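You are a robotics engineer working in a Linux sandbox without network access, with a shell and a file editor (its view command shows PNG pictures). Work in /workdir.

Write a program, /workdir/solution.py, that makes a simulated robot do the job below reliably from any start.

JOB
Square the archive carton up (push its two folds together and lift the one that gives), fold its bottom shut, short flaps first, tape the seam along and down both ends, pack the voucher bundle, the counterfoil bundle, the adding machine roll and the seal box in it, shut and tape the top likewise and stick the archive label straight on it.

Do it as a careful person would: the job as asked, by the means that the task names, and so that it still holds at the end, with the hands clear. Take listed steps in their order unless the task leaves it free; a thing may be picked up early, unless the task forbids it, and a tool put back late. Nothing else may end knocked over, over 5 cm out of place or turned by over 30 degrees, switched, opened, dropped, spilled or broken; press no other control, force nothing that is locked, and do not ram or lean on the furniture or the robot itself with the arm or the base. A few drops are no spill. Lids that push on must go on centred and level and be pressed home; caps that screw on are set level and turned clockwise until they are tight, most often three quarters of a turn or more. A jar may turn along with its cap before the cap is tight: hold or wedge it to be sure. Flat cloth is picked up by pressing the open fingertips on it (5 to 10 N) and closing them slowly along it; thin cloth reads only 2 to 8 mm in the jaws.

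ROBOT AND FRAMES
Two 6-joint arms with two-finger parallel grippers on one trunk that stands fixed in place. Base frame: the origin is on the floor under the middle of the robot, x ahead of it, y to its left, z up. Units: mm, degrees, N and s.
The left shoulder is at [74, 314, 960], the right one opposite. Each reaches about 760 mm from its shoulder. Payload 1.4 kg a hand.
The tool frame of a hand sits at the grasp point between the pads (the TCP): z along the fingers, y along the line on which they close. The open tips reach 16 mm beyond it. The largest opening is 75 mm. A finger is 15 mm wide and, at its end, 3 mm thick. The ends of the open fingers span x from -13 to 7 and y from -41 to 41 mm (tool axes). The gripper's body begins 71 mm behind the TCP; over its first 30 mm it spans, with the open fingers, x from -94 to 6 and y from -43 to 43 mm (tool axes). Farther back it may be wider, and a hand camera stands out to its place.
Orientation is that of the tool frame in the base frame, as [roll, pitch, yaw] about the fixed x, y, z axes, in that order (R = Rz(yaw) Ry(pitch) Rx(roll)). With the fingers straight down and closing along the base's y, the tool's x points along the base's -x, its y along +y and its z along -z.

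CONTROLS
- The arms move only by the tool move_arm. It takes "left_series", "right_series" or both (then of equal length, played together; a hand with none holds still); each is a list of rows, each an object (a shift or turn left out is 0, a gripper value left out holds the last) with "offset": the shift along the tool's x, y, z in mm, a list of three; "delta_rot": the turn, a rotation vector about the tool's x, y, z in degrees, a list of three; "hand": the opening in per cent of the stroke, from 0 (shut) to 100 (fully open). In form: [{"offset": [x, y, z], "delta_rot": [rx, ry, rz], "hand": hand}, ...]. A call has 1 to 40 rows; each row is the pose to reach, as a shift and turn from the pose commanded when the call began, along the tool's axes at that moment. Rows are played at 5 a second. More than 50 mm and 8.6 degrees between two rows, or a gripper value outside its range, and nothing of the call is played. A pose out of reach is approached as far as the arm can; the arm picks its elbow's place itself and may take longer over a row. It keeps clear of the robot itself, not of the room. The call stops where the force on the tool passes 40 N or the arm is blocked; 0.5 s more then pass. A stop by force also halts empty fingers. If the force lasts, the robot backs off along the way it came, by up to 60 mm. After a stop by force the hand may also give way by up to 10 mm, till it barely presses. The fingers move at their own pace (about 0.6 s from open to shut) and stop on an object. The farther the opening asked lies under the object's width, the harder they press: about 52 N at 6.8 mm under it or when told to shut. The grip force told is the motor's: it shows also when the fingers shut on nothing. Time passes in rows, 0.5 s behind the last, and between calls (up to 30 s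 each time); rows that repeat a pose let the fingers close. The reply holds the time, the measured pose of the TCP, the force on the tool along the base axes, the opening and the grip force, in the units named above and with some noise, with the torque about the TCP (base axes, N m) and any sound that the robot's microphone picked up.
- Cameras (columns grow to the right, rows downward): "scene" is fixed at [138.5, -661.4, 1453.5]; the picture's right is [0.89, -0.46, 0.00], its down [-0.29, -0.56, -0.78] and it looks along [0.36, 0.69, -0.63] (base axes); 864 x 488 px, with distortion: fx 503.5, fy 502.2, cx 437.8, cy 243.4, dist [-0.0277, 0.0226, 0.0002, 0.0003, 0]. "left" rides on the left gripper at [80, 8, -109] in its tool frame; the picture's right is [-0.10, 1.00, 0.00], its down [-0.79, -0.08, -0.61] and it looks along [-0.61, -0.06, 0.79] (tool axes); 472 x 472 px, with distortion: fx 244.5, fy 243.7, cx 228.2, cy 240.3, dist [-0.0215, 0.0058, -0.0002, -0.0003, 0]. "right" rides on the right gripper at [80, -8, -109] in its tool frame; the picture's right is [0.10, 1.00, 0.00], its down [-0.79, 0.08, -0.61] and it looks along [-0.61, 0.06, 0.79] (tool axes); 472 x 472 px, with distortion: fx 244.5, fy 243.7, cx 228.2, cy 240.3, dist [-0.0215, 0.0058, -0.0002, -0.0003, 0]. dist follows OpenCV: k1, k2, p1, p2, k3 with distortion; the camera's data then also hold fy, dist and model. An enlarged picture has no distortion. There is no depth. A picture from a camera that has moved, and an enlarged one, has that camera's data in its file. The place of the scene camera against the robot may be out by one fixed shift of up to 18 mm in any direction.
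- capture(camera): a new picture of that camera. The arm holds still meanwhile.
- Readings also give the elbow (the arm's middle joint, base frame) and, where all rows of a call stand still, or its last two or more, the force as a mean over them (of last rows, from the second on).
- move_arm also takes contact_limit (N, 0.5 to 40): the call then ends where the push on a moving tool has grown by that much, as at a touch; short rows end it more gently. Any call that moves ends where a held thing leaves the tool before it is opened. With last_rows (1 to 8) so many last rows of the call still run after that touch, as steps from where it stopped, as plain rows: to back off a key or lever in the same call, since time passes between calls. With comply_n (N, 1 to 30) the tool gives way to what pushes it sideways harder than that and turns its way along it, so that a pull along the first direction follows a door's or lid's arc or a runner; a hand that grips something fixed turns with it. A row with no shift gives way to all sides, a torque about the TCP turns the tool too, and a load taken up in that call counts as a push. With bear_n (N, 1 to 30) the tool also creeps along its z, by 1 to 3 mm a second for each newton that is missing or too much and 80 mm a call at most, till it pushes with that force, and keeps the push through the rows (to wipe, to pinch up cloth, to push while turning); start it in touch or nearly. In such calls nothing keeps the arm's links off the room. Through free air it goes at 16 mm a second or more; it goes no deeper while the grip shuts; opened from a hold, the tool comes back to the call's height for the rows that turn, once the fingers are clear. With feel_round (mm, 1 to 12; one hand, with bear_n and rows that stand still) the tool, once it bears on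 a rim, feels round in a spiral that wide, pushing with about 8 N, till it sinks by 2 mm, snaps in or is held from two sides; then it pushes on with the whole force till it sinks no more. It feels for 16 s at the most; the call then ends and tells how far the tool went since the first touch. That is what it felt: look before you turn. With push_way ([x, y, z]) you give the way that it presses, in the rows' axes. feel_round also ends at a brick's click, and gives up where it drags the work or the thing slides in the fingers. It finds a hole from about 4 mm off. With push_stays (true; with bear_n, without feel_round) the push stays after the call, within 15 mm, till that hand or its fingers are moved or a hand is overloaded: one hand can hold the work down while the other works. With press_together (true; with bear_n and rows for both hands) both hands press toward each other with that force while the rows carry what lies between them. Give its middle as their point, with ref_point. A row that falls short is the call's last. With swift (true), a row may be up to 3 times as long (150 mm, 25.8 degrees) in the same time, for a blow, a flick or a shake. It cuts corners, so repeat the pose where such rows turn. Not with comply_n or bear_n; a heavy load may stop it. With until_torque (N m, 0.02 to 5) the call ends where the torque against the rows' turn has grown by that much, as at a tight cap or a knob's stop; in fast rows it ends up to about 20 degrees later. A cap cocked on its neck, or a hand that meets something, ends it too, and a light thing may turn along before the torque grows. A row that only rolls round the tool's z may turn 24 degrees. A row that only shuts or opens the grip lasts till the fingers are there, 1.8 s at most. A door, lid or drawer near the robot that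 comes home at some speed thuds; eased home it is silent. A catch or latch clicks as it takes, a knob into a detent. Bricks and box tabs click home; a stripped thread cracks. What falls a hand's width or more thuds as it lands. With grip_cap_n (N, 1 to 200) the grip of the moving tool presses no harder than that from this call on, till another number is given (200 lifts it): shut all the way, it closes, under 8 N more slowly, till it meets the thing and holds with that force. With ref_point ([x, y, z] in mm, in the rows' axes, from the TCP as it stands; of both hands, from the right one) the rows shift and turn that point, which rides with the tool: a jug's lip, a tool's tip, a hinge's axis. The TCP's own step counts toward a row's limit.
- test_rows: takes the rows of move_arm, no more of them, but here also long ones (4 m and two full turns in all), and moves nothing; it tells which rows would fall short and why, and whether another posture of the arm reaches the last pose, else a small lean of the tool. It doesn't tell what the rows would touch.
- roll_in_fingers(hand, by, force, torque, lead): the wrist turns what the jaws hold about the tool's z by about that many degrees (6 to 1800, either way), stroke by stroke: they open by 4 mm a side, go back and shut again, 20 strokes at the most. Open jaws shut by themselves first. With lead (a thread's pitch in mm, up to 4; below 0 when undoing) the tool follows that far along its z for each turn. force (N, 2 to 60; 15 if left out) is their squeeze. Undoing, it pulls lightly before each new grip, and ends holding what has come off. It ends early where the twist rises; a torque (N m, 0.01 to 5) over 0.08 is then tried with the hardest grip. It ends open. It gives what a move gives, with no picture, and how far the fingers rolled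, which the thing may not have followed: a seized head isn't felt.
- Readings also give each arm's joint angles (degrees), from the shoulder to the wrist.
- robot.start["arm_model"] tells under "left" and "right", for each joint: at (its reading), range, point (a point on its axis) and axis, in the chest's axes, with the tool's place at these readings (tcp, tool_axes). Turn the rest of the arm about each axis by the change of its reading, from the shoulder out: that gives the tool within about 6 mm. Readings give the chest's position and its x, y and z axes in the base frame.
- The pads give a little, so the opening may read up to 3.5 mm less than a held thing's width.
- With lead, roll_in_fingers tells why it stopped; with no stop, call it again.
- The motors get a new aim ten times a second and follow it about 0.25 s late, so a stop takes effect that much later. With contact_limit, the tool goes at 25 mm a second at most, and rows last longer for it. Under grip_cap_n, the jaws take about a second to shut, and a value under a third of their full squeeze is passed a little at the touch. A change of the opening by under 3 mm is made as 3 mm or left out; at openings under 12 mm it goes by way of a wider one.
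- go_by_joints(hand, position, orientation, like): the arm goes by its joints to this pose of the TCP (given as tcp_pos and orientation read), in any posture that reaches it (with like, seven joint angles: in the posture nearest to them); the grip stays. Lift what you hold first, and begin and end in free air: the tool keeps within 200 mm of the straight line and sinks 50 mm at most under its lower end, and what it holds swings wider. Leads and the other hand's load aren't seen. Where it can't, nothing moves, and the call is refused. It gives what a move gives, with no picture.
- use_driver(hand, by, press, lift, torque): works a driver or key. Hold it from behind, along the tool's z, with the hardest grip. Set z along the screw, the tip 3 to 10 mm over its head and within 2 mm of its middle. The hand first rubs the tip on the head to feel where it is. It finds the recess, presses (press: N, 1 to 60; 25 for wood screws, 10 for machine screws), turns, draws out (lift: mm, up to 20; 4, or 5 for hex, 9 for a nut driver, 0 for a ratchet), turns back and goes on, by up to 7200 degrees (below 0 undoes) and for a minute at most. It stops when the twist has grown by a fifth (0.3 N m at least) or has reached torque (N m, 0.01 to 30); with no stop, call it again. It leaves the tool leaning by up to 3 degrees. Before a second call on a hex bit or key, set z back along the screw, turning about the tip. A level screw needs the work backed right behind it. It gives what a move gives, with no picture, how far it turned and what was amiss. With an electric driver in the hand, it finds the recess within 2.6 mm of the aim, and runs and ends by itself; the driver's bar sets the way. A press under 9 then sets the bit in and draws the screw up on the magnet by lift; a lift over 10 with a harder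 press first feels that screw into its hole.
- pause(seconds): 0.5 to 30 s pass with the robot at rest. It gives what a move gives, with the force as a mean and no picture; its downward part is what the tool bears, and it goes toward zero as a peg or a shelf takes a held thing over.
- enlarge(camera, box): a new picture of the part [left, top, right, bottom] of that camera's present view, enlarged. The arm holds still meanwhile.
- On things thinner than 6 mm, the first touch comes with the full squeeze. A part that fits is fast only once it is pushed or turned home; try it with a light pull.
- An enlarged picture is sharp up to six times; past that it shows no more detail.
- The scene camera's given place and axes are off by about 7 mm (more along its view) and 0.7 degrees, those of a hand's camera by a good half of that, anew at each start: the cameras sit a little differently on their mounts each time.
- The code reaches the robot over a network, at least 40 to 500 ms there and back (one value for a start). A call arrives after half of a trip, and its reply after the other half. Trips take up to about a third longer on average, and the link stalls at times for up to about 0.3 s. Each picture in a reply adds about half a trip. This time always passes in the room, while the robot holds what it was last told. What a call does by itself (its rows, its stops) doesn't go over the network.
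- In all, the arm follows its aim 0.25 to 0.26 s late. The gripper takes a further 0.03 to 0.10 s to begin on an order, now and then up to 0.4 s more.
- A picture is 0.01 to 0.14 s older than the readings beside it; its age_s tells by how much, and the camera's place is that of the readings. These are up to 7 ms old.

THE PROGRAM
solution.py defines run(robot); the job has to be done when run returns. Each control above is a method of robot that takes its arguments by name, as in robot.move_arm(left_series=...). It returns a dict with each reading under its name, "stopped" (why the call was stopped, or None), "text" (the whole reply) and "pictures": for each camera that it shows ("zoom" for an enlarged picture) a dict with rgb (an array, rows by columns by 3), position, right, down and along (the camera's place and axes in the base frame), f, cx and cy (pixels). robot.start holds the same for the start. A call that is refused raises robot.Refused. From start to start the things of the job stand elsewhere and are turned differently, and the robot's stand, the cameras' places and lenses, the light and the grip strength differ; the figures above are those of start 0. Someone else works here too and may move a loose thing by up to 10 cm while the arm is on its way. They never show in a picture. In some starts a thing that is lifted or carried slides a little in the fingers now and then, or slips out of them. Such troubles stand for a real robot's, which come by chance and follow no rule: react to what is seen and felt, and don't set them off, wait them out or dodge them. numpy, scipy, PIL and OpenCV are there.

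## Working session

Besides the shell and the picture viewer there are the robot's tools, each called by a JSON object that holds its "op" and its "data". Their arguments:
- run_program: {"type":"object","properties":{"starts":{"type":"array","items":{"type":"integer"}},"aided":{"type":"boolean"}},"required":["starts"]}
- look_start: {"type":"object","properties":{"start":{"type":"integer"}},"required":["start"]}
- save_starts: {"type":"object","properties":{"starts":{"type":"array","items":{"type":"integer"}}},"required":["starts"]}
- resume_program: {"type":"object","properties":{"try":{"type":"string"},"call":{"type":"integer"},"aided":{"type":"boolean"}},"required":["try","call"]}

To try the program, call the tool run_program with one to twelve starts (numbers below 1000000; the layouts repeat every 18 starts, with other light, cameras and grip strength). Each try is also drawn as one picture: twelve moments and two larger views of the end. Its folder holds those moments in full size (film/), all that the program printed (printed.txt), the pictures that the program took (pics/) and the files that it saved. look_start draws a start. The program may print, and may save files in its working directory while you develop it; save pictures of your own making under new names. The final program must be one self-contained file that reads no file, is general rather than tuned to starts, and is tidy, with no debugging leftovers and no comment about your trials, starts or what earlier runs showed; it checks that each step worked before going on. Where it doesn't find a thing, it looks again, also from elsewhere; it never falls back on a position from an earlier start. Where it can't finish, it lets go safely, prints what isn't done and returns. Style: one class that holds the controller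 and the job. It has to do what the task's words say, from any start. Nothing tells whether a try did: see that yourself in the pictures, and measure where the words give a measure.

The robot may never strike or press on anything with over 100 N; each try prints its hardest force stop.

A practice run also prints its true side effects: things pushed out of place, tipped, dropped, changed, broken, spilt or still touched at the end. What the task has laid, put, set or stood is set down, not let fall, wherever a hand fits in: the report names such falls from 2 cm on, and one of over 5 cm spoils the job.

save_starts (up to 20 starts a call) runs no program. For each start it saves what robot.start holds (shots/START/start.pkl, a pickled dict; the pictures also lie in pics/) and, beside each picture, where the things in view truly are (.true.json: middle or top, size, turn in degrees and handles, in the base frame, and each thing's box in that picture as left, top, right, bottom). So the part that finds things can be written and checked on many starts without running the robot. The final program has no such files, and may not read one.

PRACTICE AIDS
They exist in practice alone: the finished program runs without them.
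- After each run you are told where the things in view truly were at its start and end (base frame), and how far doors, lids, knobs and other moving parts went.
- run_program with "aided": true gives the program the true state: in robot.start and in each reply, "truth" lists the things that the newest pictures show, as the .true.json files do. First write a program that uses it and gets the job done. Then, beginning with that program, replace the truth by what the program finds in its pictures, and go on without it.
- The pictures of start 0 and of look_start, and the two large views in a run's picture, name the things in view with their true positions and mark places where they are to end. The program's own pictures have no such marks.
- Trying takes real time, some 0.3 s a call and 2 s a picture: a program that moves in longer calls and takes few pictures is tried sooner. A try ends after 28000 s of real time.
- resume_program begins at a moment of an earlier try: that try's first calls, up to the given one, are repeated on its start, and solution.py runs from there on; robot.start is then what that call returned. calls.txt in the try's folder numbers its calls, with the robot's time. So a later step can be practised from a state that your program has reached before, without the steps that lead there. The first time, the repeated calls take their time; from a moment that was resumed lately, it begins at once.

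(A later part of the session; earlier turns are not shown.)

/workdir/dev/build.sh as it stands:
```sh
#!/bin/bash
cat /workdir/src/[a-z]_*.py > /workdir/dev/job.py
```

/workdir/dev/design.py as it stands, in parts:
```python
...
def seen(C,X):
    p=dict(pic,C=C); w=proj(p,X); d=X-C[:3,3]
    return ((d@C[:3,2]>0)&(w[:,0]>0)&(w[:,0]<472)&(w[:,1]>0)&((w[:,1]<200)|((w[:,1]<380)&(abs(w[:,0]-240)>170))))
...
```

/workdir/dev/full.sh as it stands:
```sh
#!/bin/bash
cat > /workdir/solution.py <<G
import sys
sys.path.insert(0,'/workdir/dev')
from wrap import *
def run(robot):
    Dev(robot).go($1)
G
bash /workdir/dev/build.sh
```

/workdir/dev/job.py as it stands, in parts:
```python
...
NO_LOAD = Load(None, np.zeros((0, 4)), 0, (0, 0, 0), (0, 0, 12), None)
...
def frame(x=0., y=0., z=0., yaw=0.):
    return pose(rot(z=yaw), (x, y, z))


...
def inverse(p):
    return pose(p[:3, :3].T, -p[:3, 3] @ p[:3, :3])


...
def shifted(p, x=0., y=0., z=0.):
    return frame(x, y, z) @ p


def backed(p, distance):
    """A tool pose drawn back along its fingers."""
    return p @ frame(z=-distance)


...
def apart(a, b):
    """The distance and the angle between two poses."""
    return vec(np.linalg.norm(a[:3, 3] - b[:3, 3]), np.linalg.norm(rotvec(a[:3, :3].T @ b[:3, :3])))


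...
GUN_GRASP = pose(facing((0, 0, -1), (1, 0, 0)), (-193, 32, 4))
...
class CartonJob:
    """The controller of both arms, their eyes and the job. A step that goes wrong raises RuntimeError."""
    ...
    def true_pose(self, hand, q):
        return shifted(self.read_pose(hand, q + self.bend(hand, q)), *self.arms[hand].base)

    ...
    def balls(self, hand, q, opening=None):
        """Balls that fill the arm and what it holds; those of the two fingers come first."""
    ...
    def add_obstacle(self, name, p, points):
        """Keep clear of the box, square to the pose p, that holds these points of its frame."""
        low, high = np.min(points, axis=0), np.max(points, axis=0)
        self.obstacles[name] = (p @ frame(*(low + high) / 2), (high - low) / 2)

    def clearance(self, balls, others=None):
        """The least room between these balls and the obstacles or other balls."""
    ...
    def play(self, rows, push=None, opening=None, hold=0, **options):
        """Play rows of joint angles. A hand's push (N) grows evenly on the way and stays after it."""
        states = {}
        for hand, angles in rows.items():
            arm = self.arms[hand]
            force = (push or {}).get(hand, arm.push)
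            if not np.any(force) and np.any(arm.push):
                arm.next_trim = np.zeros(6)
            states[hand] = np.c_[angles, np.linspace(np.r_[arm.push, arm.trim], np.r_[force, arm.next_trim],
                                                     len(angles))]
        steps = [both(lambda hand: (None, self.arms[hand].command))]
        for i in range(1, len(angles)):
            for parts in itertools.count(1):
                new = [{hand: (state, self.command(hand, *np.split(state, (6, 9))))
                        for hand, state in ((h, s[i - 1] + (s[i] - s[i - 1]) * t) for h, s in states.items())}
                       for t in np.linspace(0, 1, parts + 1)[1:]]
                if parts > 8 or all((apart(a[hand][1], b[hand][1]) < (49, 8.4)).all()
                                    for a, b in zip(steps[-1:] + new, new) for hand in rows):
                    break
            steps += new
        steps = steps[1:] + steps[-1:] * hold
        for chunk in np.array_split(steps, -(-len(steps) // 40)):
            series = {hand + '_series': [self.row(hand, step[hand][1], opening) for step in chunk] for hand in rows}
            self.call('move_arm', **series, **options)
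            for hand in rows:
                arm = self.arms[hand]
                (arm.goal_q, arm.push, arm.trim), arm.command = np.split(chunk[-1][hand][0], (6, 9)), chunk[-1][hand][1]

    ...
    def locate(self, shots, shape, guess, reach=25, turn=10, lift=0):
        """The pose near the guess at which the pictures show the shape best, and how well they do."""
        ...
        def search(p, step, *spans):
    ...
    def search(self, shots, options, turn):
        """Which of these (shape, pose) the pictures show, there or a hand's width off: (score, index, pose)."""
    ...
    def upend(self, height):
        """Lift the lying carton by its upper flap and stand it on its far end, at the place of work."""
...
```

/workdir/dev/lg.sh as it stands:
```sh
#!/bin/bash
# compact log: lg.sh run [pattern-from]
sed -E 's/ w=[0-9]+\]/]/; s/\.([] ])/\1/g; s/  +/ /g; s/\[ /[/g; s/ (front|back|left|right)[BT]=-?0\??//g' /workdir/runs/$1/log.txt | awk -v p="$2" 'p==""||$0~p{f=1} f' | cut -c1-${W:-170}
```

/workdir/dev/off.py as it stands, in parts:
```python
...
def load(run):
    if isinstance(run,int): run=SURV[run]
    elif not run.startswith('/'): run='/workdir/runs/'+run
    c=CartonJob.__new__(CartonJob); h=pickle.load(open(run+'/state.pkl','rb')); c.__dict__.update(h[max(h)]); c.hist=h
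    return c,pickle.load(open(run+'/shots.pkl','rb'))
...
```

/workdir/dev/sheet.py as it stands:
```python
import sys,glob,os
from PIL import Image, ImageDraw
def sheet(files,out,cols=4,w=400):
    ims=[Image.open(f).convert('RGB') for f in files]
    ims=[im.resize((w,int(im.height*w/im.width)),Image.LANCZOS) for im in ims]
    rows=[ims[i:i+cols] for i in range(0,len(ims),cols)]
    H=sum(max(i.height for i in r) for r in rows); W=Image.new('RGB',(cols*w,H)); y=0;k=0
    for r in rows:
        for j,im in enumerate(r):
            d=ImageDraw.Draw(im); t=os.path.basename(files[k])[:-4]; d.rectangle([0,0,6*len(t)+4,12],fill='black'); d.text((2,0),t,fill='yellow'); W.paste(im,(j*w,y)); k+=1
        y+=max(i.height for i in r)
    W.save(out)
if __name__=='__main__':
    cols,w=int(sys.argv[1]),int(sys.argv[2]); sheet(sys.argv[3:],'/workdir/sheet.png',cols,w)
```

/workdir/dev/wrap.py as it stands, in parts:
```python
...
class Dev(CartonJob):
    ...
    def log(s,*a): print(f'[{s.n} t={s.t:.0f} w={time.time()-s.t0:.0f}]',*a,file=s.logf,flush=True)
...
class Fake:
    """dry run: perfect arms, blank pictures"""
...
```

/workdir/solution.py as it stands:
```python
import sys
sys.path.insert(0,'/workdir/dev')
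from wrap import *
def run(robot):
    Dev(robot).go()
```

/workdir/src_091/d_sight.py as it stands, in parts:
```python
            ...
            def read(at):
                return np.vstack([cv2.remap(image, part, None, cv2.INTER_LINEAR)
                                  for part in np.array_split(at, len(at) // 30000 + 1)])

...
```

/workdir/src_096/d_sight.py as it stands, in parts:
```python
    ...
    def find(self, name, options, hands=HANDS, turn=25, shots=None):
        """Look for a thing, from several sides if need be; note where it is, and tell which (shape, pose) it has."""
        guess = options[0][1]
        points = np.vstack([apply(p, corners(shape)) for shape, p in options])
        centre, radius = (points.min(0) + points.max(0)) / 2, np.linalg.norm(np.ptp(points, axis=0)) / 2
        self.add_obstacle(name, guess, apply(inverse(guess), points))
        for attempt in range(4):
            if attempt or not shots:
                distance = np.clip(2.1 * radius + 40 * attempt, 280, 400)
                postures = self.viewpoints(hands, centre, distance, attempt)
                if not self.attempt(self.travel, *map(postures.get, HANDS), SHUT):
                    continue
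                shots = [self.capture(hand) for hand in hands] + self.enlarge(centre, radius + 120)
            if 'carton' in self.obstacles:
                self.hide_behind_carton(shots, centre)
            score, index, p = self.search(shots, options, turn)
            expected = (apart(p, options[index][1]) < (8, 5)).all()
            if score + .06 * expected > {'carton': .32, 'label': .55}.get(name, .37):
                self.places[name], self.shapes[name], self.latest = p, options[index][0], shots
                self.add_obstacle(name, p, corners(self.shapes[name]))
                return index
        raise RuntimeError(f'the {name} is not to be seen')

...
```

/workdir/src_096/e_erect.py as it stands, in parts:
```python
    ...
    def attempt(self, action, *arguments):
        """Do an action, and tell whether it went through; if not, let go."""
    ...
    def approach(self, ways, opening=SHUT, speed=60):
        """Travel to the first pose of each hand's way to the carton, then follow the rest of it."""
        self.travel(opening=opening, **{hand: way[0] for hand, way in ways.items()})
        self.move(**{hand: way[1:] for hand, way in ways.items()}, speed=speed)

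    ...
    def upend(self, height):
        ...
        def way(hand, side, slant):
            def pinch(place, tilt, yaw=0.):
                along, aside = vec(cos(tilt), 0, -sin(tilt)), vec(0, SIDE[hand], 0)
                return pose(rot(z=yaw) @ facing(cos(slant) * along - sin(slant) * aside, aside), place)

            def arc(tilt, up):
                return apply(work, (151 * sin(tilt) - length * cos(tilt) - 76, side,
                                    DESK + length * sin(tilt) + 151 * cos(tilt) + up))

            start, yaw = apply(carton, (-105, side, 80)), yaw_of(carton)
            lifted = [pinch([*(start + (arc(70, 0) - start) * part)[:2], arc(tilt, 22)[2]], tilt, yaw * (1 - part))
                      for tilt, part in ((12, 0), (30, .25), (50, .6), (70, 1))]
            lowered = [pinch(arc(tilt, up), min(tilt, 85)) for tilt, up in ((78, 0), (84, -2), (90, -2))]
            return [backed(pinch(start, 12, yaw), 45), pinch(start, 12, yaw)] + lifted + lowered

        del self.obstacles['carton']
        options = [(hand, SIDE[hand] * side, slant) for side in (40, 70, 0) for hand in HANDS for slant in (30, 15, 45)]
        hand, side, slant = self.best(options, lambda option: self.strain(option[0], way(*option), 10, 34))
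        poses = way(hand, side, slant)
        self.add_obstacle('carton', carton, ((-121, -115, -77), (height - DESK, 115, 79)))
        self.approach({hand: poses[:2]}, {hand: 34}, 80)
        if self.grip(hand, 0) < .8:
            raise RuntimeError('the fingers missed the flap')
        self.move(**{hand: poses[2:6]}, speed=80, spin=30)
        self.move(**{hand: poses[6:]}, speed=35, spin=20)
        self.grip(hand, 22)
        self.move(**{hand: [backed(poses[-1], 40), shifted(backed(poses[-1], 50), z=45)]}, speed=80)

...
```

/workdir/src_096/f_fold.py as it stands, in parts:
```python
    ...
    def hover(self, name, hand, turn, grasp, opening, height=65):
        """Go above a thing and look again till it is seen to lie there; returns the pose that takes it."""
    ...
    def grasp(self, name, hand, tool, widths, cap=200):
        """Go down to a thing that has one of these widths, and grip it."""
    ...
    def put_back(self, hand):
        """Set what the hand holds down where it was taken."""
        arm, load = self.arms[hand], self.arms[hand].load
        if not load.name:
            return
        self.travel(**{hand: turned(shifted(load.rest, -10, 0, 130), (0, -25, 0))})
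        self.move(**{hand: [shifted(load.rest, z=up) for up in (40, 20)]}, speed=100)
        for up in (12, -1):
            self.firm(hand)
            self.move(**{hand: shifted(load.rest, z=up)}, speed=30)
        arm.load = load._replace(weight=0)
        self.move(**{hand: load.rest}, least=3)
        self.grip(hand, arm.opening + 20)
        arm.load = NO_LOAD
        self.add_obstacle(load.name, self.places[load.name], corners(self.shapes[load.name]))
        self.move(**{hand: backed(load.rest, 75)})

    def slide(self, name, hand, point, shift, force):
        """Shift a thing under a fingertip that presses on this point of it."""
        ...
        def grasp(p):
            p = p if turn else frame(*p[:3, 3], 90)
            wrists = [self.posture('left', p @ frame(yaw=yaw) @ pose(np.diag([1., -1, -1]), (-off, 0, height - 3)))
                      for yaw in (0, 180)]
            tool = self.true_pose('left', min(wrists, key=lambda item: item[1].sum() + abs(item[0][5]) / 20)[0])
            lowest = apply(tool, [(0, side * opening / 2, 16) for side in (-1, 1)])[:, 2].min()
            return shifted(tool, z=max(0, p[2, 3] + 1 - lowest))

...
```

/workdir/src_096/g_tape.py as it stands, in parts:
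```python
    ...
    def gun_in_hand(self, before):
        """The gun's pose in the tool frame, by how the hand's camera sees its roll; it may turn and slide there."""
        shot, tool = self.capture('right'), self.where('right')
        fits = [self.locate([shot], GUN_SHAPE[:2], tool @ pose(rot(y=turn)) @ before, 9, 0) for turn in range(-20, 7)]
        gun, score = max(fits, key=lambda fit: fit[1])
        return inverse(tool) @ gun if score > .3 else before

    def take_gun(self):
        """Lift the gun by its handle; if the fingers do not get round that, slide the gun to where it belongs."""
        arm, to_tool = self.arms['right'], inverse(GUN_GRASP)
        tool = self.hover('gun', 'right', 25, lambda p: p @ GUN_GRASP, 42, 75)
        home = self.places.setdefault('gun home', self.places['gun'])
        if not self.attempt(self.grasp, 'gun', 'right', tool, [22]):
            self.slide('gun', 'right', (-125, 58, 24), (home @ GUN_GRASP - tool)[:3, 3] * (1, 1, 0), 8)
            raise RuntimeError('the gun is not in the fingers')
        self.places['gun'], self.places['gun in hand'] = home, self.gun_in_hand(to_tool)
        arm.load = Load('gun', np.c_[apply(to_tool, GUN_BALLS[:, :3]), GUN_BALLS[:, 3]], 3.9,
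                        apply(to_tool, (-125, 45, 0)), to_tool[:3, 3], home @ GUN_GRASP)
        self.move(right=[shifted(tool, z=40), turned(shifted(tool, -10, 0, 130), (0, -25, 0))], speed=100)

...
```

View /workdir/sheet.png

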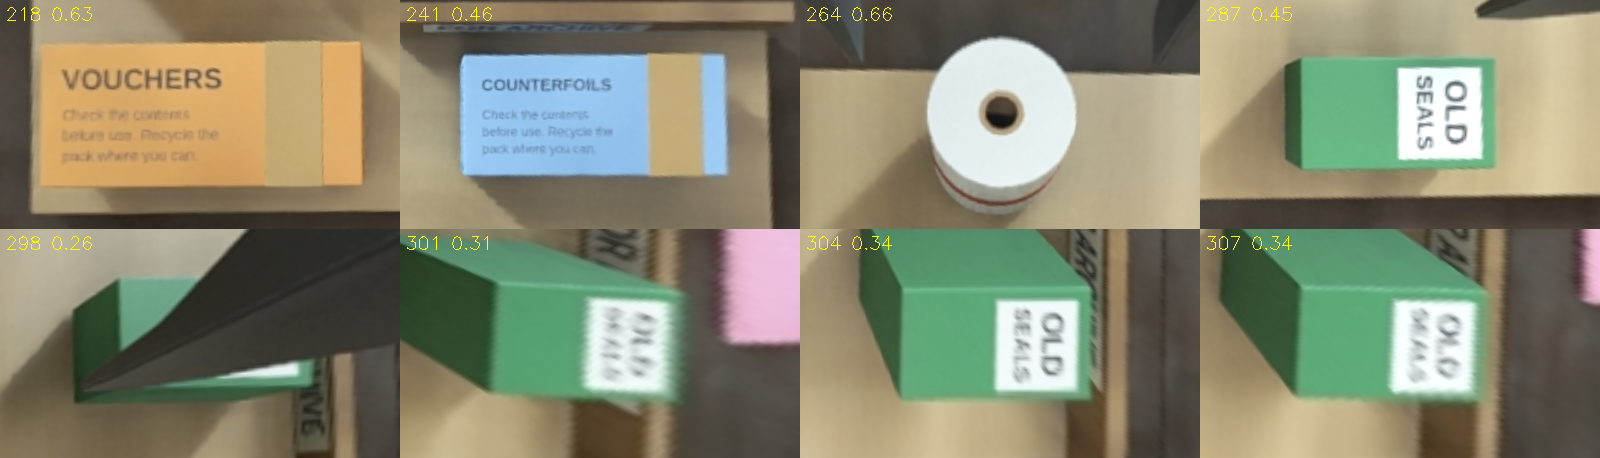

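```bash
cd /workdir; W=200 bash dev/lg.sh 096_start146 "^\[6[6-9] " | head -34 | cut -c1-200; echo; grep -E "^\[(15[0-9]|16[0-9]|17[0-9]|18[0-9]) " runs/096_start141/log.txt | sed -E 's/ t=[0-9]+ w=[0-9]+\]/]/; s/\.([] ])/\1/g; s/  +/ /g; s/\[ /[/g; s/lay_tape:[0-9]+//; s/move_arm//' | cut -c1-110
```

```text
[150]  r p[622 -128 1058] lag[-1 -0 1] F[3 0 -4] o22 d40 R [-0 -133 -47]
[151]  r p[614 -125 1060] lag[-1 2 -1] F[-2 -1 -5] o22 d34 R [0 -125 -46]
[152]  ['heard: rip']
[152]  r p[612 -124 1059] lag[1 0 1] F[5 -2 -5] o22 d41 R [-0 -121 -45]
[153]  ['heard: rip']
[153]  r p[612 -123 1069] lag[-0 0 4] F[4 -3 -6] o22 d45 R [-0 -121 -36]
[154]  r p[612 -123 1088] lag[0 -0 -2] F[3 -3 -6] o22 d44 R [0 -120 -17]
[155]  ['heard: rip']
[155]  r p[611 -122 1097] lag[0 -1 2] F[3 -3 -6] o22 d45 R [0 -119 -8]
[156]  r p[612 -123 1102] lag[-1 1 -1] F[0 -0 -4] o22 d40 R [0 -125 -4]
[157]  r p[603 -119 1120] lag[-1 2 7] F[0 0 -6] o22 d42 R [-3 -122 12]
[158]  r p[575 -100 1130] lag[-1 -1 0] F[1 -0 -4] o22 d42 R [0 -104 19]
[159]  r p[574 -100 1124] lag[-0 -0 0] F[2 1 -2] o22 d29 R [-0 -102 13]
[160]  ['heard: rip']
[160]  r p[572 -101 1122] lag[1 1 2] F[4 1 2] o22 d17 R [0 -100 11]
[161]  ['heard: rip']
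[161]  r p[542 -83 1122] lag[3 -2 2] F[2 0 3] o22 d21 R [-2 -63 11]
[162]  ['heard: rip']
[162]  r p[519 -69 1123] lag[0 -1 1] F[3 -1 3] o22 d22 R [-1 -39 11]
[163]  ['heard: rip']
[163]  r p[494 -55 1124] lag[-1 1 0] F[2 -1 3] o22 d23 R [-1 -11 12]
[164]  ['heard: rip']
[164]  l p[451 52 954] lag[0 0 -1] F[-1 0 -1] o0 d1
[165]  l p[450 51 932] lag[1 1 -3] F[-2 0 2] o0 d13
[166]  ['heard: rip']
[166]  l p[450 51 928] lag[1 1 1] F[2 0 16] o0 d74
[167]  r p[464 -39 1126] lag[-6 5 -0] F[2 -0 3] o22 d22 R [-0 6 12]
[168]  ['heard: rip']
[168]  r p[418 -11 1127] lag[-1 -0 0] F[2 0 4] o22 d24 R [-1 49 12]
[169]  r p[364 18 1126] lag[0 2 -1] F[0 -2 4] o22 d29 R [-1 77 13]
[170]  r p[313 50 1113] lag[1 -1 -1] F[0 0 4] o22 d29 R [0 91 13]
[171]  r p[270 74 1089] lag[-0 1 -2] F[1 -0 3] o22 d25 R [1 97 14]
[172]  r p[265 77 1087] lag[-1 1 -0] F[0 -1 3] o22 d24 R [-1 100 13]
[173]  r p[261 80 1087] lag[-1 0 -0] F[0 -1 2] o22 d23 R [-1 105 13]
[174]  r p[256 83 1089] lag[2 -2 -2] F[1 -1 -5] o22 d31 R [3 109 16]
[175]  r p[245 90 1086] lag[1 -2 -20] F[1 -1 -1] o22 d16 R [10 120 16]
[176]  r p[237 95 1074] lag[4 -4 -8] F[-0 0 -3] o22 d27 R [8 133 2]
[177]  r p[232 97 1067] lag[3 -2 -1] F[1 2 -4] o22 d34 R [3 138 -6]
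[178]  r p[238 93 1068] lag[6 -4 -3] F[-3 4 -4] o22 d38 R [5 131 -5]
[179]  ['heard: snap, rip']
[179]  r p[249 87 1066] lag[-4 2 -2] F[-2 3 -3] o22 d41 R [0 118 -7]
[180]  ['heard: rip']
[180]  r p[244 89 1048] lag[-4 3 -1] F[-5 2 -3] o22 d39 R [-3 118 -20]
[181]  r p[237 93 1028] lag[-4 3 0] F[-4 1 -3] o22 d37 R [-4 119 -34]
[182]  r p[237 93 1017] lag[-4 3 0] F[-4 1 -4] o22 d36 R [-3 119 -45]
[183]  ['heard: snap']
[183]  r p[266 75 1039] lag[0 1 5] F[-3 2 -6] o22 d42 R [-3 121 -49]
[184]  r p[287 65 1055] lag[-0 0 1] F[0 2 -5] o22 d43 R [-1 125 -47]
[185]  r p[264 77 1065] lag[-0 0 7] F[0 -0 -7] o22 d44 R [-5 152 -37]
[186]  r p[269 76 1176] lag[1 -1 1] F[1 -0 -6] o22 d46 R [0 163 69]
[187]  l p[449 91 996] lag[2 1 2] F[-0 -1 -2] o0 d3
[188] travel put_back 6s l p[335 375 953] q[-15 10 100 65 90 0] dq0 r p[553 -305 927] q[5 29 85 39 93 -91] dq1
[189] put_back:1315 r p[564 -302 818] lag[0 -3 -3] F[3 0 -4] o22 d20awk: warning: escape sequence `\[' treated as plain `['
```

```bash
cd /workdir; python dev/sheet.py 3 520 $(ls runs/096_start141/pics/*.png | awk -F/ '{n=$NF+0; if(n>=216 && n<=240) print}' | head -3); ls runs/096_start141/pics/*.png | awk -F/ '{n=$NF+0; if(n>=190 && n<=260) printf "%s ", $NF}'
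```

```text
231_left.png 232_right.png 233_zoom.png 236_right.png 237_zoom.png 244_right.png 251_right.png 
```

```bash
cd /workdir; python dev/sheet.py 3 520 runs/096_start141/pics/231_left.png runs/096_start141/pics/232_right.png runs/096_start141/pics/233_zoom.png; W=200 bash dev/lg.sh 096_start146 "MARK stand_tube" | head -24 | cut -c1-200; grep -B3 "MARK stand_tube" runs/096_start146/log.txt | cut -c1-200
```

```text
[71 t=157] MARK stand_tube
[73 t=174] travel approach 17s l p[343 375 957] q[-15 10 100 65 90 0] dq0 r p[351 -31 926] q[51 23 161 -87 96 -79] dq2
[74 t=176] upend:1119 r p[381 2 924] lag[-1 -5 -17] F[-2 -1 4] o34 d18
[74 t=176] carton [514.0, -10.0, 752.0] -98.0 0 74 backB=6 backW=86 leftW=93 rightW=93
[75 t=177] TROUBLE RuntimeError: the fingers missed the flap [('<lambda>', 1128), ('upend', 1121)]
[76 t=178] let_go:1010 r p[379 2 916] lag[1 -1 1] F[1 0 -2] o0 d1
[76 t=178] carton [514.0, -10.0, 752.0] -98.0 0 76 backB=1 backW=88 leftW=91 rightW=91
[77 t=180] let_go:1014 r p[351 -14 982] lag[1 -1 2] F[1 -0 -2] o0 d2
[77 t=180] carton [514.0, -10.0, 752.0] -98.0 0 77 backB=1 backW=88 leftW=91 rightW=91
[78 t=186] travel attempt 5s l p[388 167 1074] q[11 -6 99 51 55 -39] dq1 r p[389 -198 1076] q[3 -3 94 59 50 -46] dq0
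[81 t=186] score 0.53 1 from guess [25.8 6.2]
[81 t=186] FOUND carton 1 [511.3 -5.4 827 ] -7.5 err [-2.7 4.6] 0.5 age 0
[81 t=186] carton [514.0, -10.0, 752.0] -98.0 0 81 backB=1 backW=88 leftW=91 rightW=91
[82 t=196] travel approach 10s l p[345 376 958] q[-15 10 100 65 90 0] dq0 r p[373 -18 913] q[52 28 153 -82 104 -77] dq0
[83 t=198] upend:1119 r p[407 9 907] lag[-0 -1 -0] F[-0 -0 -0] o34 d1
[83 t=198] carton [514.0, -10.0, 752.0] -98.0 0 83 backB=1 backW=88 leftW=91 rightW=91
[85 t=203] upend:1122 r p[447 -33 1029] lag[4 3 7] F[-2 -0 -1] o3 d9
[85 t=203] carton [344.0, -34.0, 872.0] -90.0 69 85 backW=91 leftW=88 rightW=88
[86 t=208] upend:1123 r p[535 -29 979] lag[2 -1 -5] F[-4 -1 0] o3 d5
[86 t=208] carton [390.0, -33.0, 872.0] -90.0 90 86 backB=5 backW=88 leftW=91 rightW=91
[88 t=211] upend:1125 r p[534 -64 1051] lag[0 -1 4] F[0 -0 0] o22 d4
[88 t=211] carton [389.0, -33.0, 871.0] -90.0 90 88 backB=1 backW=89 leftW=91 rightW=91
[89 t=216] travel attempt 4s l p[415 173 1075] q[9 0 92 53 54 -42] dq1 r p[414 -191 1076] q[4 3 89 58 50 -45] dq0
[92 t=216] score 0.44 0 from guess [0.8 0 ]
[71 t=157 w=459] score 0.52 0 from guess [5.6 2.2]
[71 t=157 w=459] FOUND carton 0 [485.5  -5.  827. ] -1.3 err [-1.5  6. ] -1.3 age 0
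[71 t=157 w=459]  carton [487.0, -11.0, 752.0] -90.0 0 71 backB=0 backT=0 backW=88 frontB=0? frontT=0? leftB=0 leftT=0 leftW=91 rightB=0 rightT=0? rightW=91
[71 t=157 w=459] MARK stand_tube
```

View /workdir/sheet.png

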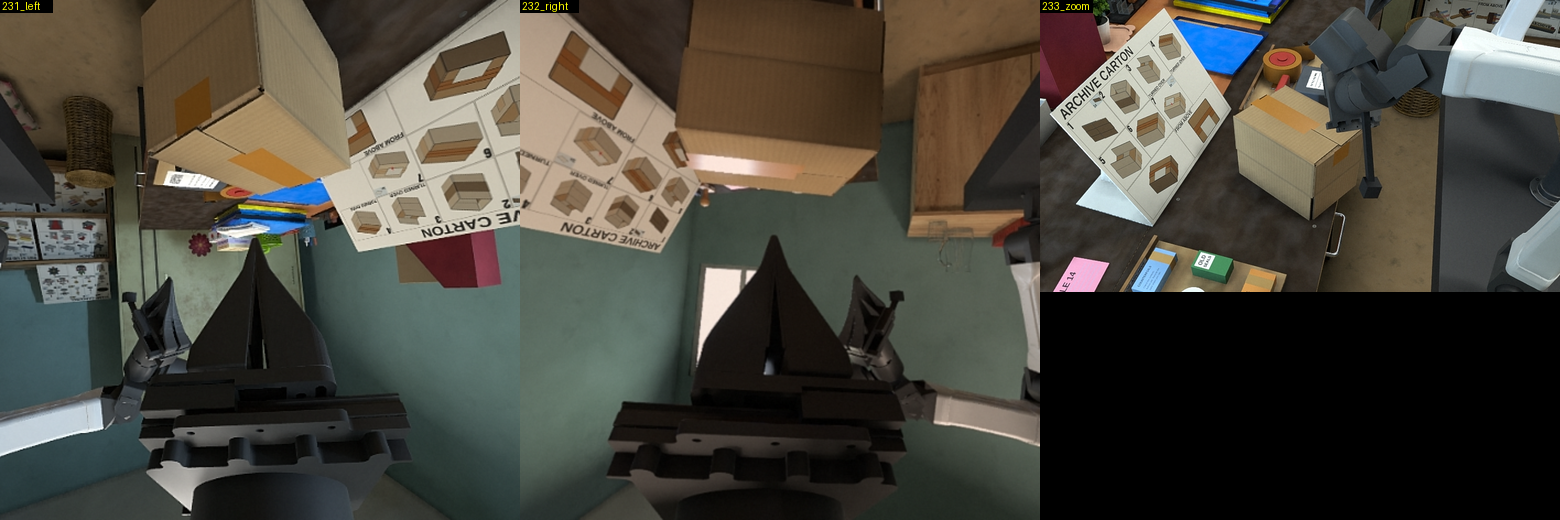

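```bash
cd /workdir; grep -h -A1 -E "MARK (stand_tube)" runs/09[356]_start*/log.txt | grep "travel approach" | sed -E 's/ w=[0-9]+\]/]/; s/\.([] ])/\1/g; s/  +/ /g; s/\[ /[/g; s/l p\[3[0-9]+ 3[0-9]+ 9[0-9]+\] q\[-15 10 100 65 90 -?0\] dq[01]//;s/r p\[3[0-9]+ -3[0-9]+ 9[0-9]+\] q\[-15 10 100 65 90 -?0\] dq[01]//' ; for f in runs/096_start*/log.txt; do grep -B1 "upend:1119" $f | tail -2| sed -E 's/ w=[0-9]+\]/]/; s/\.([] ])/\1/g; s/  +/ /g; s/\[ /[/g; s/l p\[3[0-9]+ 3[0-9]+ 9[0-9]+\] q\[-15 10 100 65 90 -?0\] dq[01]//;s/r p\[3[0-9]+ -3[0-9]+ 9[0-9]+\] q\[-15 10 100 65 90 -?0\] dq[01]//' | tr '\n' ' '; echo; done; python - <<'E'
import sys; sys.path.insert(0,'/workdir/dev')
from wrap import *
c=CartonJob(Fake(16)); print(c.arms['right'].limits)
E
```

```text
[70 t=176] travel approach 12s  r p[349 -14 915] q[54 26 157 -85 100 -78] dq0
[129 t=248] travel approach 9s  r p[302 51 913] q[72 29 149 -79 118 -76] dq1
[82 t=173] travel approach 10s  r p[319 35 912] q[64 26 153 -82 108 -85] dq0
[70 t=146] travel approach 8s  r p[315 37 917] q[74 26 144 -66 134 -74] dq1
[73 t=184] travel approach 18s  r p[346 -42 926] q[50 22 163 -88 95 -78] dq3
[72 t=148] travel approach 9s  r p[308 51 915] q[70 28 149 -79 114 -76] dq0
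[84 t=174] travel approach 9s  r p[319 39 914] q[65 26 152 -82 109 -86] dq0
[72 t=147] travel approach 8s  r p[313 24 917] q[74 24 146 -66 135 -74] dq1
[84 t=208] travel approach 10s  r p[311 26 915] q[66 25 155 -84 111 -85] dq1
[61 t=138] travel approach 14s  r p[324 -75 917] q[59 20 166 -84 120 -75] dq0
[73 t=174] travel approach 17s  r p[351 -31 926] q[51 23 161 -87 96 -79] dq2
[72 t=149] travel approach 8s  r p[317 32 917] q[66 28 153 -82 110 -77] dq1
[215 t=493] travel approach 10s l p[343 30 915] q[61 23 159 -82 117 -79] dq1 r p[339 -384 956] q[-15 10 100 65 90 -1] dq1 [216 t=494] upend:1119 l p[381 8 908] lag[0 -2 -1] F[-0 1 1] o34 d2 
[205 t=381] travel approach 10s l p[360 18 913] q[51 27 157 -84 96 -82] dq1 r p[345 -380 953] q[-15 10 101 65 90 -0] dq1 [206 t=382] upend:1119 l p[390 -16 906] lag[2 -0 1] F[-2 0 0] o34 d3 
[219 t=425] travel approach 9s l p[327 30 915] q[64 23 159 -83 120 -76] dq0  [220 t=427] upend:1119 l p[363 8 908] lag[2 -1 -1] F[-0 1 0] o34 d2 
[205 t=382] travel approach 8s l p[307 38 916] q[67 20 164 -80 124 -76] dq1  [206 t=383] upend:1119 l p[344 15 908] lag[1 1 -1] F[-0 1 1] o34 d2 
[283 t=640] travel approach 11s l p[330 36 917] q[63 21 160 -81 121 -75] dq1  [284 t=642] upend:1119 l p[368 13 908] lag[-1 -0 -1] F[-0 1 1] o34 d1 
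[195 t=378] travel approach 9s l p[305 32 916] q[70 20 162 -82 131 -78] dq0  [196 t=379] upend:1119 l p[344 11 908] lag[0 -0 -1] F[-0 -0 -2] o34 d1 
[217 t=472] travel approach 10s l p[336 32 916] q[63 23 159 -81 121 -78] dq1  [218 t=473] upend:1119 l p[374 8 909] lag[1 1 -2] F[-2 1 1] o34 d3 
[205 t=383] travel approach 10s l p[363 19 914] q[50 28 157 -85 94 -82] dq0  [206 t=384] upend:1119 l p[392 -16 909] lag[1 0 -2] F[-0 0 1] o34 d2 
[[-148.  -88.   32.  -88.    2. -118.]
 [ 173.  118.  175.   88.  178.  118.]]
```

```bash
cd /tmp/dry; cat > /tmp/rt.py <<'E'
import sys; sys.path.insert(0,'/workdir/dev')
from off import *
run,n=sys.argv[1],int(sys.argv[2])
c,_=load(run); c.__dict__.update(copy.deepcopy(c.hist[n]))
class Stop(Exception): pass
def play(rows,**o):
    for h in rows:
        if len(rows[h])>8 and abs(rows[h][-1]-PARKED).max()>5:
            O=c.obstacles
            for q in list(rows[h][::3])+[rows[h][-1]]:
                c.obstacles={'carton':O['carton']}; a=c.clearance(c.balls(h,q,34)); c.obstacles=O
                print(h,q.round(),c.true_pose(h,q)[:3,3].round(),'carton %.0f all %.0f'%(a,c.clearance(c.balls(h,q,34))))
    raise Stop
c.play=play
b=c.best
def best(options,cost,enough=1.):
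    options=list(options); print([(o,round(cost(o),1)) for o in options]); return b(options,cost,enough)
c.best=best
try: c.upend(ON_FLAPS)
except Stop: pass
E
python /tmp/rt.py 096_start146 71; sed -n '88,96p' /workdir/runs/096_start146/calls.txt | cut -c1-150
```

```text
[(('left', 40, 30), np.float64(6.8)), (('left', 40, 15), np.float64(15.1)), (('left', 40, 45), np.float64(4.3)), (('right', -40, 30), np.float64(4.0)), (('right', -40, 15), np.float64(10.6)), (('right', -40, 45), np.float64(3.1)), (('left', 70, 30), np.float64(4.3)), (('left', 70, 15), np.float64(11.8)), (('left', 70, 45), np.float64(7.1)), (('right', -70, 30), np.float64(2.3)), (('right', -70, 15), np.float64(8.0)), (('right', -70, 45), np.float64(5.0)), (('left', 0, 30), np.float64(10.7)), (('left', 0, 15), np.float64(19.9)), (('left', 0, 45), np.float64(2.5)), (('right', 0, 30), np.float64(6.9)), (('right', 0, 15), np.float64(14.6)), (('right', 0, 45), np.float64(1.3))]
right [-10.   0. 100.  61.  44. -62.] [ 391. -265. 1033.] carton 176 all 31
right [-12.  16. 102.  48.  51. -42.] [ 423. -295.  929.] carton 155 all 31
right [ -1.  16. 106.  28.  58. -51.] [ 480. -250.  926.] carton 112 all 31
right [ 11.  14. 110.   9.  65. -62.] [ 525. -177.  959.] carton 58 all 31
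right [ 22.  12. 113. -11.  72. -73.] [ 537.  -90. 1017.] carton 96 all 31
right [ 34.  10. 117. -30.  78. -84.] [ 508.   -8. 1091.] carton 158 all 31
right [ 45.   8. 121. -50.  85. -95.] [ 443.   52. 1168.] carton 195 all 31
right [  57.    7.  125.  -69.   92. -106.] [ 354.   73. 1237.] carton 222 all 31
right [  64.    7.  131.  -85.   97. -111.] [ 297.   67. 1239.] carton 227 all 31
right [ 56.  17. 149. -85.  97. -92.] [ 351.   34. 1034.] carton 98 all 31
right [ 51.  24. 161. -85.  96. -78.] [349. -34. 914.] carton 5 all 5
88 211.2 s move_arm
89 215.7 s move_arm
90 216.1 s capture
91 216.6 s capture
92 217.1 s enlarge
93 222.0 s move_arm
94 223.4 s move_arm
95 224.9 s move_arm
96 226.4 s move_arm
```

```bash
cd /workdir; cat > /tmp/sb2.py <<'E'
import sys; sys.path.insert(0,'/workdir/dev')
from off import *
def sides(sh): return [(f,sh[0][1]) for f,_ in sh]
G={g[1]:n for n,g in GOODS.items()}
run=sys.argv[1]
c,shots=load(run); F=pickle.load(open('/workdir/runs/'+run+'/finds.pkl','rb')); out=[]
for n,ns,options,turn,r in F:
    sh=options[0][0]
    if len(options)==1 and sh[0][1] in G and len(sh)>1 and n<312 or len(options)==1 and sh[0][1] in G and len(sh)>1 and '132' not in run:
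        S=[s for s in shots if s.n in ns]; nm=G[sh[0][1]]
        if n<40 and nm!='seal box': continue
        a=CartonJob.search(c,S,[(sides(sh),options[0][1])],turn)
        far=CartonJob.locate(c,S,sides(sh),r[2]@frame(0,-170),70,turn)[1]; far0=CartonJob.locate(c,S,sh,r[2]@frame(0,-170),70,turn)[1]
        out.append('%s %.2f>%.2f d%.0f false %.2f>%.2f'%(nm[:4],r[0],a[0],apart(a[2],r[2])[0],far0,far))
print(run[-8:],' | '.join(out))
E
for r in 096_start132 096_start110 096_start123 093_start85; do python /tmp/sb2.py $r & done; wait
```

```text
start123 seal 0.54>0.52 d1 false 0.19>0.19 | vouc 0.61>0.57 d0 false 0.31>0.30 | coun 0.53>0.53 d0 false 0.24>0.23 | coun 0.53>0.50 d0 false 0.22>0.21 | addi 0.64>0.50 d0 false 0.44>0.48 | seal 0.50>0.45 d0 false 0.20>0.20
start110 seal 0.55>0.51 d2 false 0.18>0.18 | vouc 0.48>0.48 d0 false 0.22>0.22 | coun 0.41>0.43 d0 false 0.39>0.39 | addi 0.61>0.48 d0 false 0.27>0.34 | seal 0.40>0.41 d1 false 0.15>0.15
_start85 seal 0.49>0.52 d1 false 0.22>0.22 | vouc 0.46>0.45 d0 false 0.31>0.31 | coun 0.56>0.60 d1 false 0.40>0.31 | addi 0.60>0.61 d0 false 0.39>0.34 | seal 0.40>0.45 d0 false 0.24>0.24
start132 seal 0.51>0.49 d2 false 0.19>0.19 | vouc 0.63>0.61 d0 false 0.17>0.16 | coun 0.46>0.51 d0 false 0.27>0.24 | addi 0.66>0.49 d0 false 0.42>0.39 | seal 0.45>0.45 d0 false 0.23>0.23 | seal 0.26>0.33 d7 false 0.22>0.20 | seal 0.31>0.32 d1 false 0.21>0.20 | seal 0.34>0.36 d0 false 0.20>0.20 | seal 0.34>0.35 d0 false 0.24>0.23 | seal 0.36>0.36 d0 false 0.21>0.21
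```

```bash
cd /workdir; python - <<'E'
def sub(f,a,b):
    s=open(f).read(); assert s.count(a)==1,(f,a,s.count(a)); open(f,'w').write(s.replace(a,b))
sub('src/d_sight.py',"        guess = options[0][1]\n        points","        guess, seen = options[0][1], []\n        points")
sub('src/d_sight.py',"            expected = (apart(p, options[index][1]) < (8, 5)).all()\n","            expected = any((apart(p, other) < (8, 5)).all() for other in [options[index][1], *seen])\n            seen.append(p)\n")
sub('src/e_erect.py',"            return [backed(pinch(start, 12, yaw), 45), pinch(start, 12, yaw)] + lifted + lowered\n","            before = backed(pinch(start, 12, yaw), 45)\n            return [shifted(before, z=70), before, pinch(start, 12, yaw)] + lifted + lowered\n")
sub('src/e_erect.py',"self.approach({hand: poses[:2]}, {hand: 34}, 80)","self.approach({hand: poses[:3]}, {hand: 34})")
sub('src/e_erect.py',"poses[2:6]","poses[3:7]")
sub('src/e_erect.py',"poses[6:]","poses[7:]")
sub('src/g_tape.py','''        """Lift the gun by its handle; if the fingers do not get round that, slide the gun to where it belongs."""
        arm, to_tool = self.arms['right'], inverse(GUN_GRASP)
        tool = self.hover('gun', 'right', 25, lambda p: p @ GUN_GRASP, 42, 75)
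        home = self.places.setdefault('gun home', self.places['gun'])
        if not self.attempt(self.grasp, 'gun', 'right', tool, [22]):
            self.slide('gun', 'right', (-125, 58, 24), (home @ GUN_GRASP - tool)[:3, 3] * (1, 1, 0), 8)
            raise RuntimeError('the gun is not in the fingers')
        self.places['gun'], self.places['gun in hand'] = home, self.gun_in_hand(to_tool)
''','''        """Lift the gun by its handle. One that has slipped out and lies close to the feeder is slid home first."""
        arm, to_tool = self.arms['right'], inverse(GUN_GRASP)
        for slid in (False, True):
            tool = self.hover('gun', 'right', 25, lambda p: p @ GUN_GRASP, 42, 75)
            home = self.places.get('gun home', self.places['gun'])
            shift = (home @ GUN_GRASP - tool)[:3, 3]
            if slid or shift[0] < 6:
                break
            self.slide('gun', 'right', (-125, 58, 24), shift, 8)
        self.grasp('gun', 'right', tool, [22])
        self.places.update({'gun': home, 'gun home': home, 'gun in hand': self.gun_in_hand(to_tool)})
''')
sub('src/f_fold.py',"        arm.load = NO_LOAD\n        self.add_obstacle(load.name","        arm.load = NO_LOAD\n        self.places.pop(load.name + ' home', None)\n        self.add_obstacle(load.name")
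E
awk 'length>120{print FILENAME": "FNR}' src/*.py; bash dev/build.sh; cd /tmp/dry; python /tmp/rt.py 096_start146 71 | cut -c1-300; python /tmp/rt.py 096_start123 $(grep -B1 "upend:1119" /workdir/runs/096_start123/log.txt | head -0; echo 83) | cut -c1-300
```

```text
[(('left', 40, 30), np.float64(6.8)), (('left', 40, 15), np.float64(15.1)), (('left', 40, 45), np.float64(4.3)), (('right', -40, 30), np.float64(4.0)), (('right', -40, 15), np.float64(10.6)), (('right', -40, 45), np.float64(3.1)), (('left', 70, 30), np.float64(4.3)), (('left', 70, 15), np.float64(11
right [-10.   0. 100.  61.  44. -62.] [ 391. -265. 1033.] carton 176 all 31
right [ -0.   0. 109.  42.  52. -64.] [ 422. -232.  995.] carton 125 all 31
right [  9.   0. 118.  23.  61. -67.] [ 442. -189.  969.] carton 76 all 31
right [ 19.  -0. 128.   4.  69. -70.] [ 447. -142.  956.] carton 36 all 31
right [ 29.  -0. 137. -15.  77. -72.] [435. -97. 954.] carton 29 all 29
right [ 38.  -0. 146. -34.  85. -75.] [406. -60. 962.] carton 37 all 31
right [ 48.  -0. 156. -53.  93. -78.] [364. -37. 977.] carton 51 all 31
right [ 51.  -0. 159. -60.  96. -79.] [349. -34. 984.] carton 59 all 31
[(('left', 40, 30), np.float64(20.6)), (('left', 40, 15), np.float64(15.3)), (('left', 40, 45), np.float64(21.5)), (('right', -40, 30), np.float64(2.4)), (('right', -40, 15), np.float64(9.1)), (('right', -40, 45), np.float64(0.0)), (('left', 70, 30), np.float64(24.1)), (('left', 70, 15), np.float64(
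right [ 12. -11. 111.  42.  55. -45.] [ 365. -159. 1033.] carton 180 all 27
right [ 22.  -8. 118.  23.  65. -53.] [ 397. -117. 1001.] carton 128 all 27
right [ 32.  -5. 126.   4.  75. -60.] [410. -70. 981.] carton 79 all 27
right [ 42.  -1. 133. -15.  86. -68.] [403. -23. 973.] carton 49 all 27
right [ 52.   2. 140. -34.  96. -75.] [376.  15. 973.] carton 47 all 27
right [ 62.   5. 147. -53. 106. -83.] [335.  36. 980.] carton 53 all 27
right [ 65.   6. 149. -59. 109. -85.] [320.  39. 984.] carton 58 all 27
```

View /workdir/runs/096_start142/film.png

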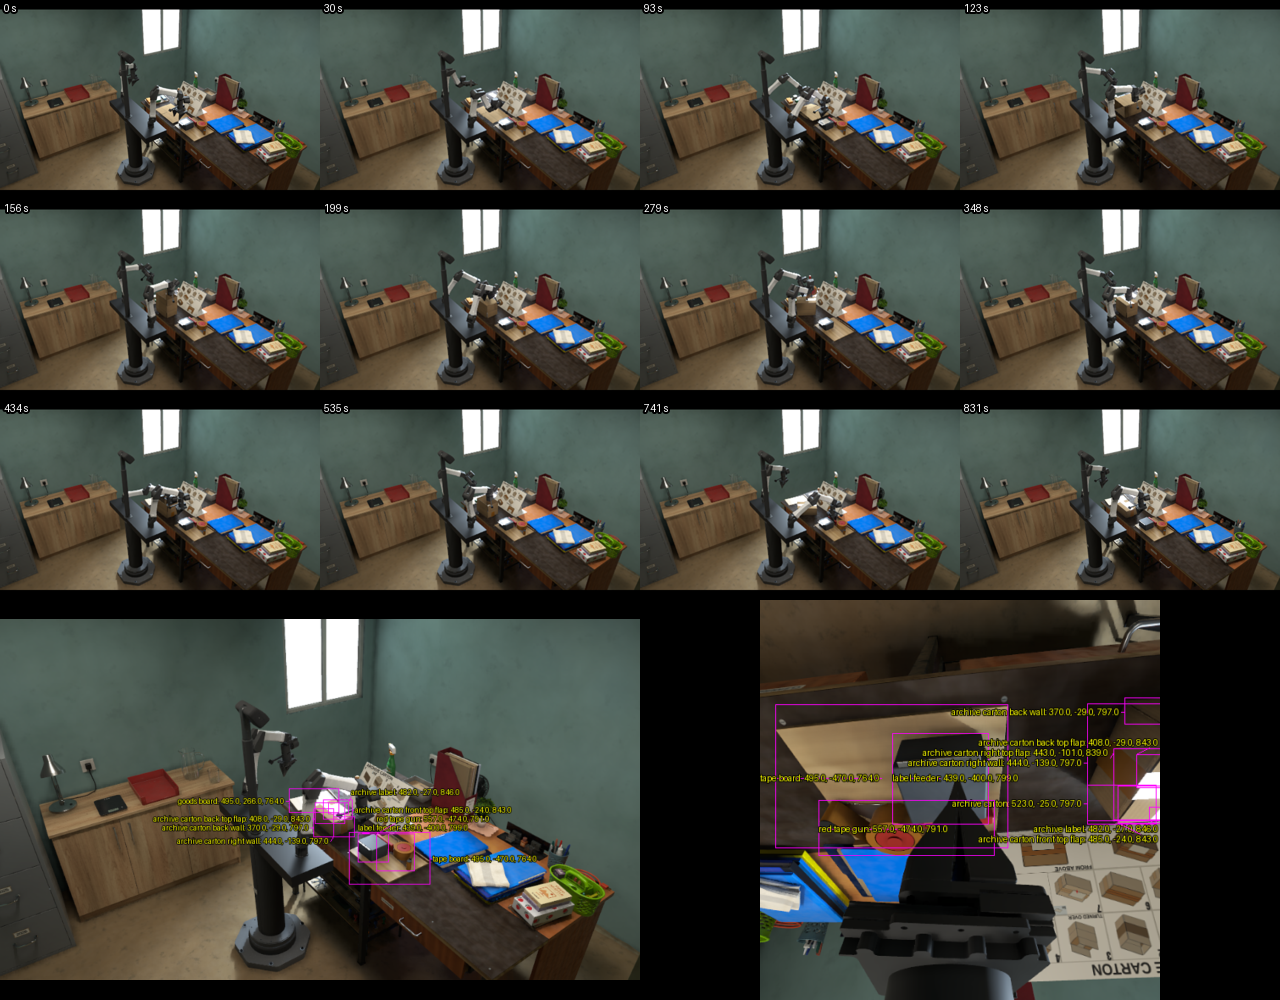

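```bash
cd /workdir; bash dev/full.sh; cat > dev/summ.sh <<'E'
#!/bin/bash
# summ.sh RUNPREFIX : troubles, weak tape marks, low scores per start
for d in /workdir/runs/$1_start*; do echo "== ${d##*/} $(tail -1 $d/log.txt | cut -c1-30)"
grep -E "TROUBLE|FAIL" $d/log.txt | sed -E 's/ w=[0-9]+\]/]/; s/RuntimeError: //; s/; the commanded pose is now the measured one//' | cut -c1-190
echo "  guns $(grep -c 'MARK take_gun' $d/log.txt) pauses $(grep -c pause $d/calls.txt) lowscore $(grep -o 'score 0\.[0-9]* [0-9] from' $d/log.txt | awk '{print $2}' | sort | head -3 | tr '\n' ' ') maxd $(grep plough $d/log.txt | grep -oE ' d[0-9]+' | tr -d ' d' | sort -n | tail -1)"
done
E
bash dev/summ.sh 096 | grep -E "==|guns" | paste - -
```

```text
== 096_start110 [467 t=1025 w=1766] MARK END	  guns 2 pauses 3 lowscore 0.35 0.36 0.36  maxd 71
== 096_start112 [466 t=834 w=1538] MARK END	  guns 2 pauses 3 lowscore 0.36 0.37 0.38  maxd 72
== 096_start123 [482 t=907 w=1678] MARK END	  guns 2 pauses 3 lowscore 0.35 0.38 0.38  maxd 74
== 096_start132 [331 t=595 w=1109] MARK END	  guns 1 pauses 2 lowscore 0.26 0.30 0.30  maxd 65
== 096_start141 [546 t=1219 w=2096] MARK END	  guns 3 pauses 3 lowscore 0.33 0.35 0.35  maxd 72
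== 096_start142 [451 t=831 w=1552] MARK END	  guns 2 pauses 4 lowscore 0.34 0.36 0.37  maxd 73
== 096_start146 [469 t=969 w=1711] MARK END	  guns 2 pauses 5 lowscore 0.37 0.37 0.38  maxd 73
== 096_start148 [480 t=846 w=1615] MARK END	  guns 2 pauses 3 lowscore 0.34 0.36 0.37  maxd 76
```

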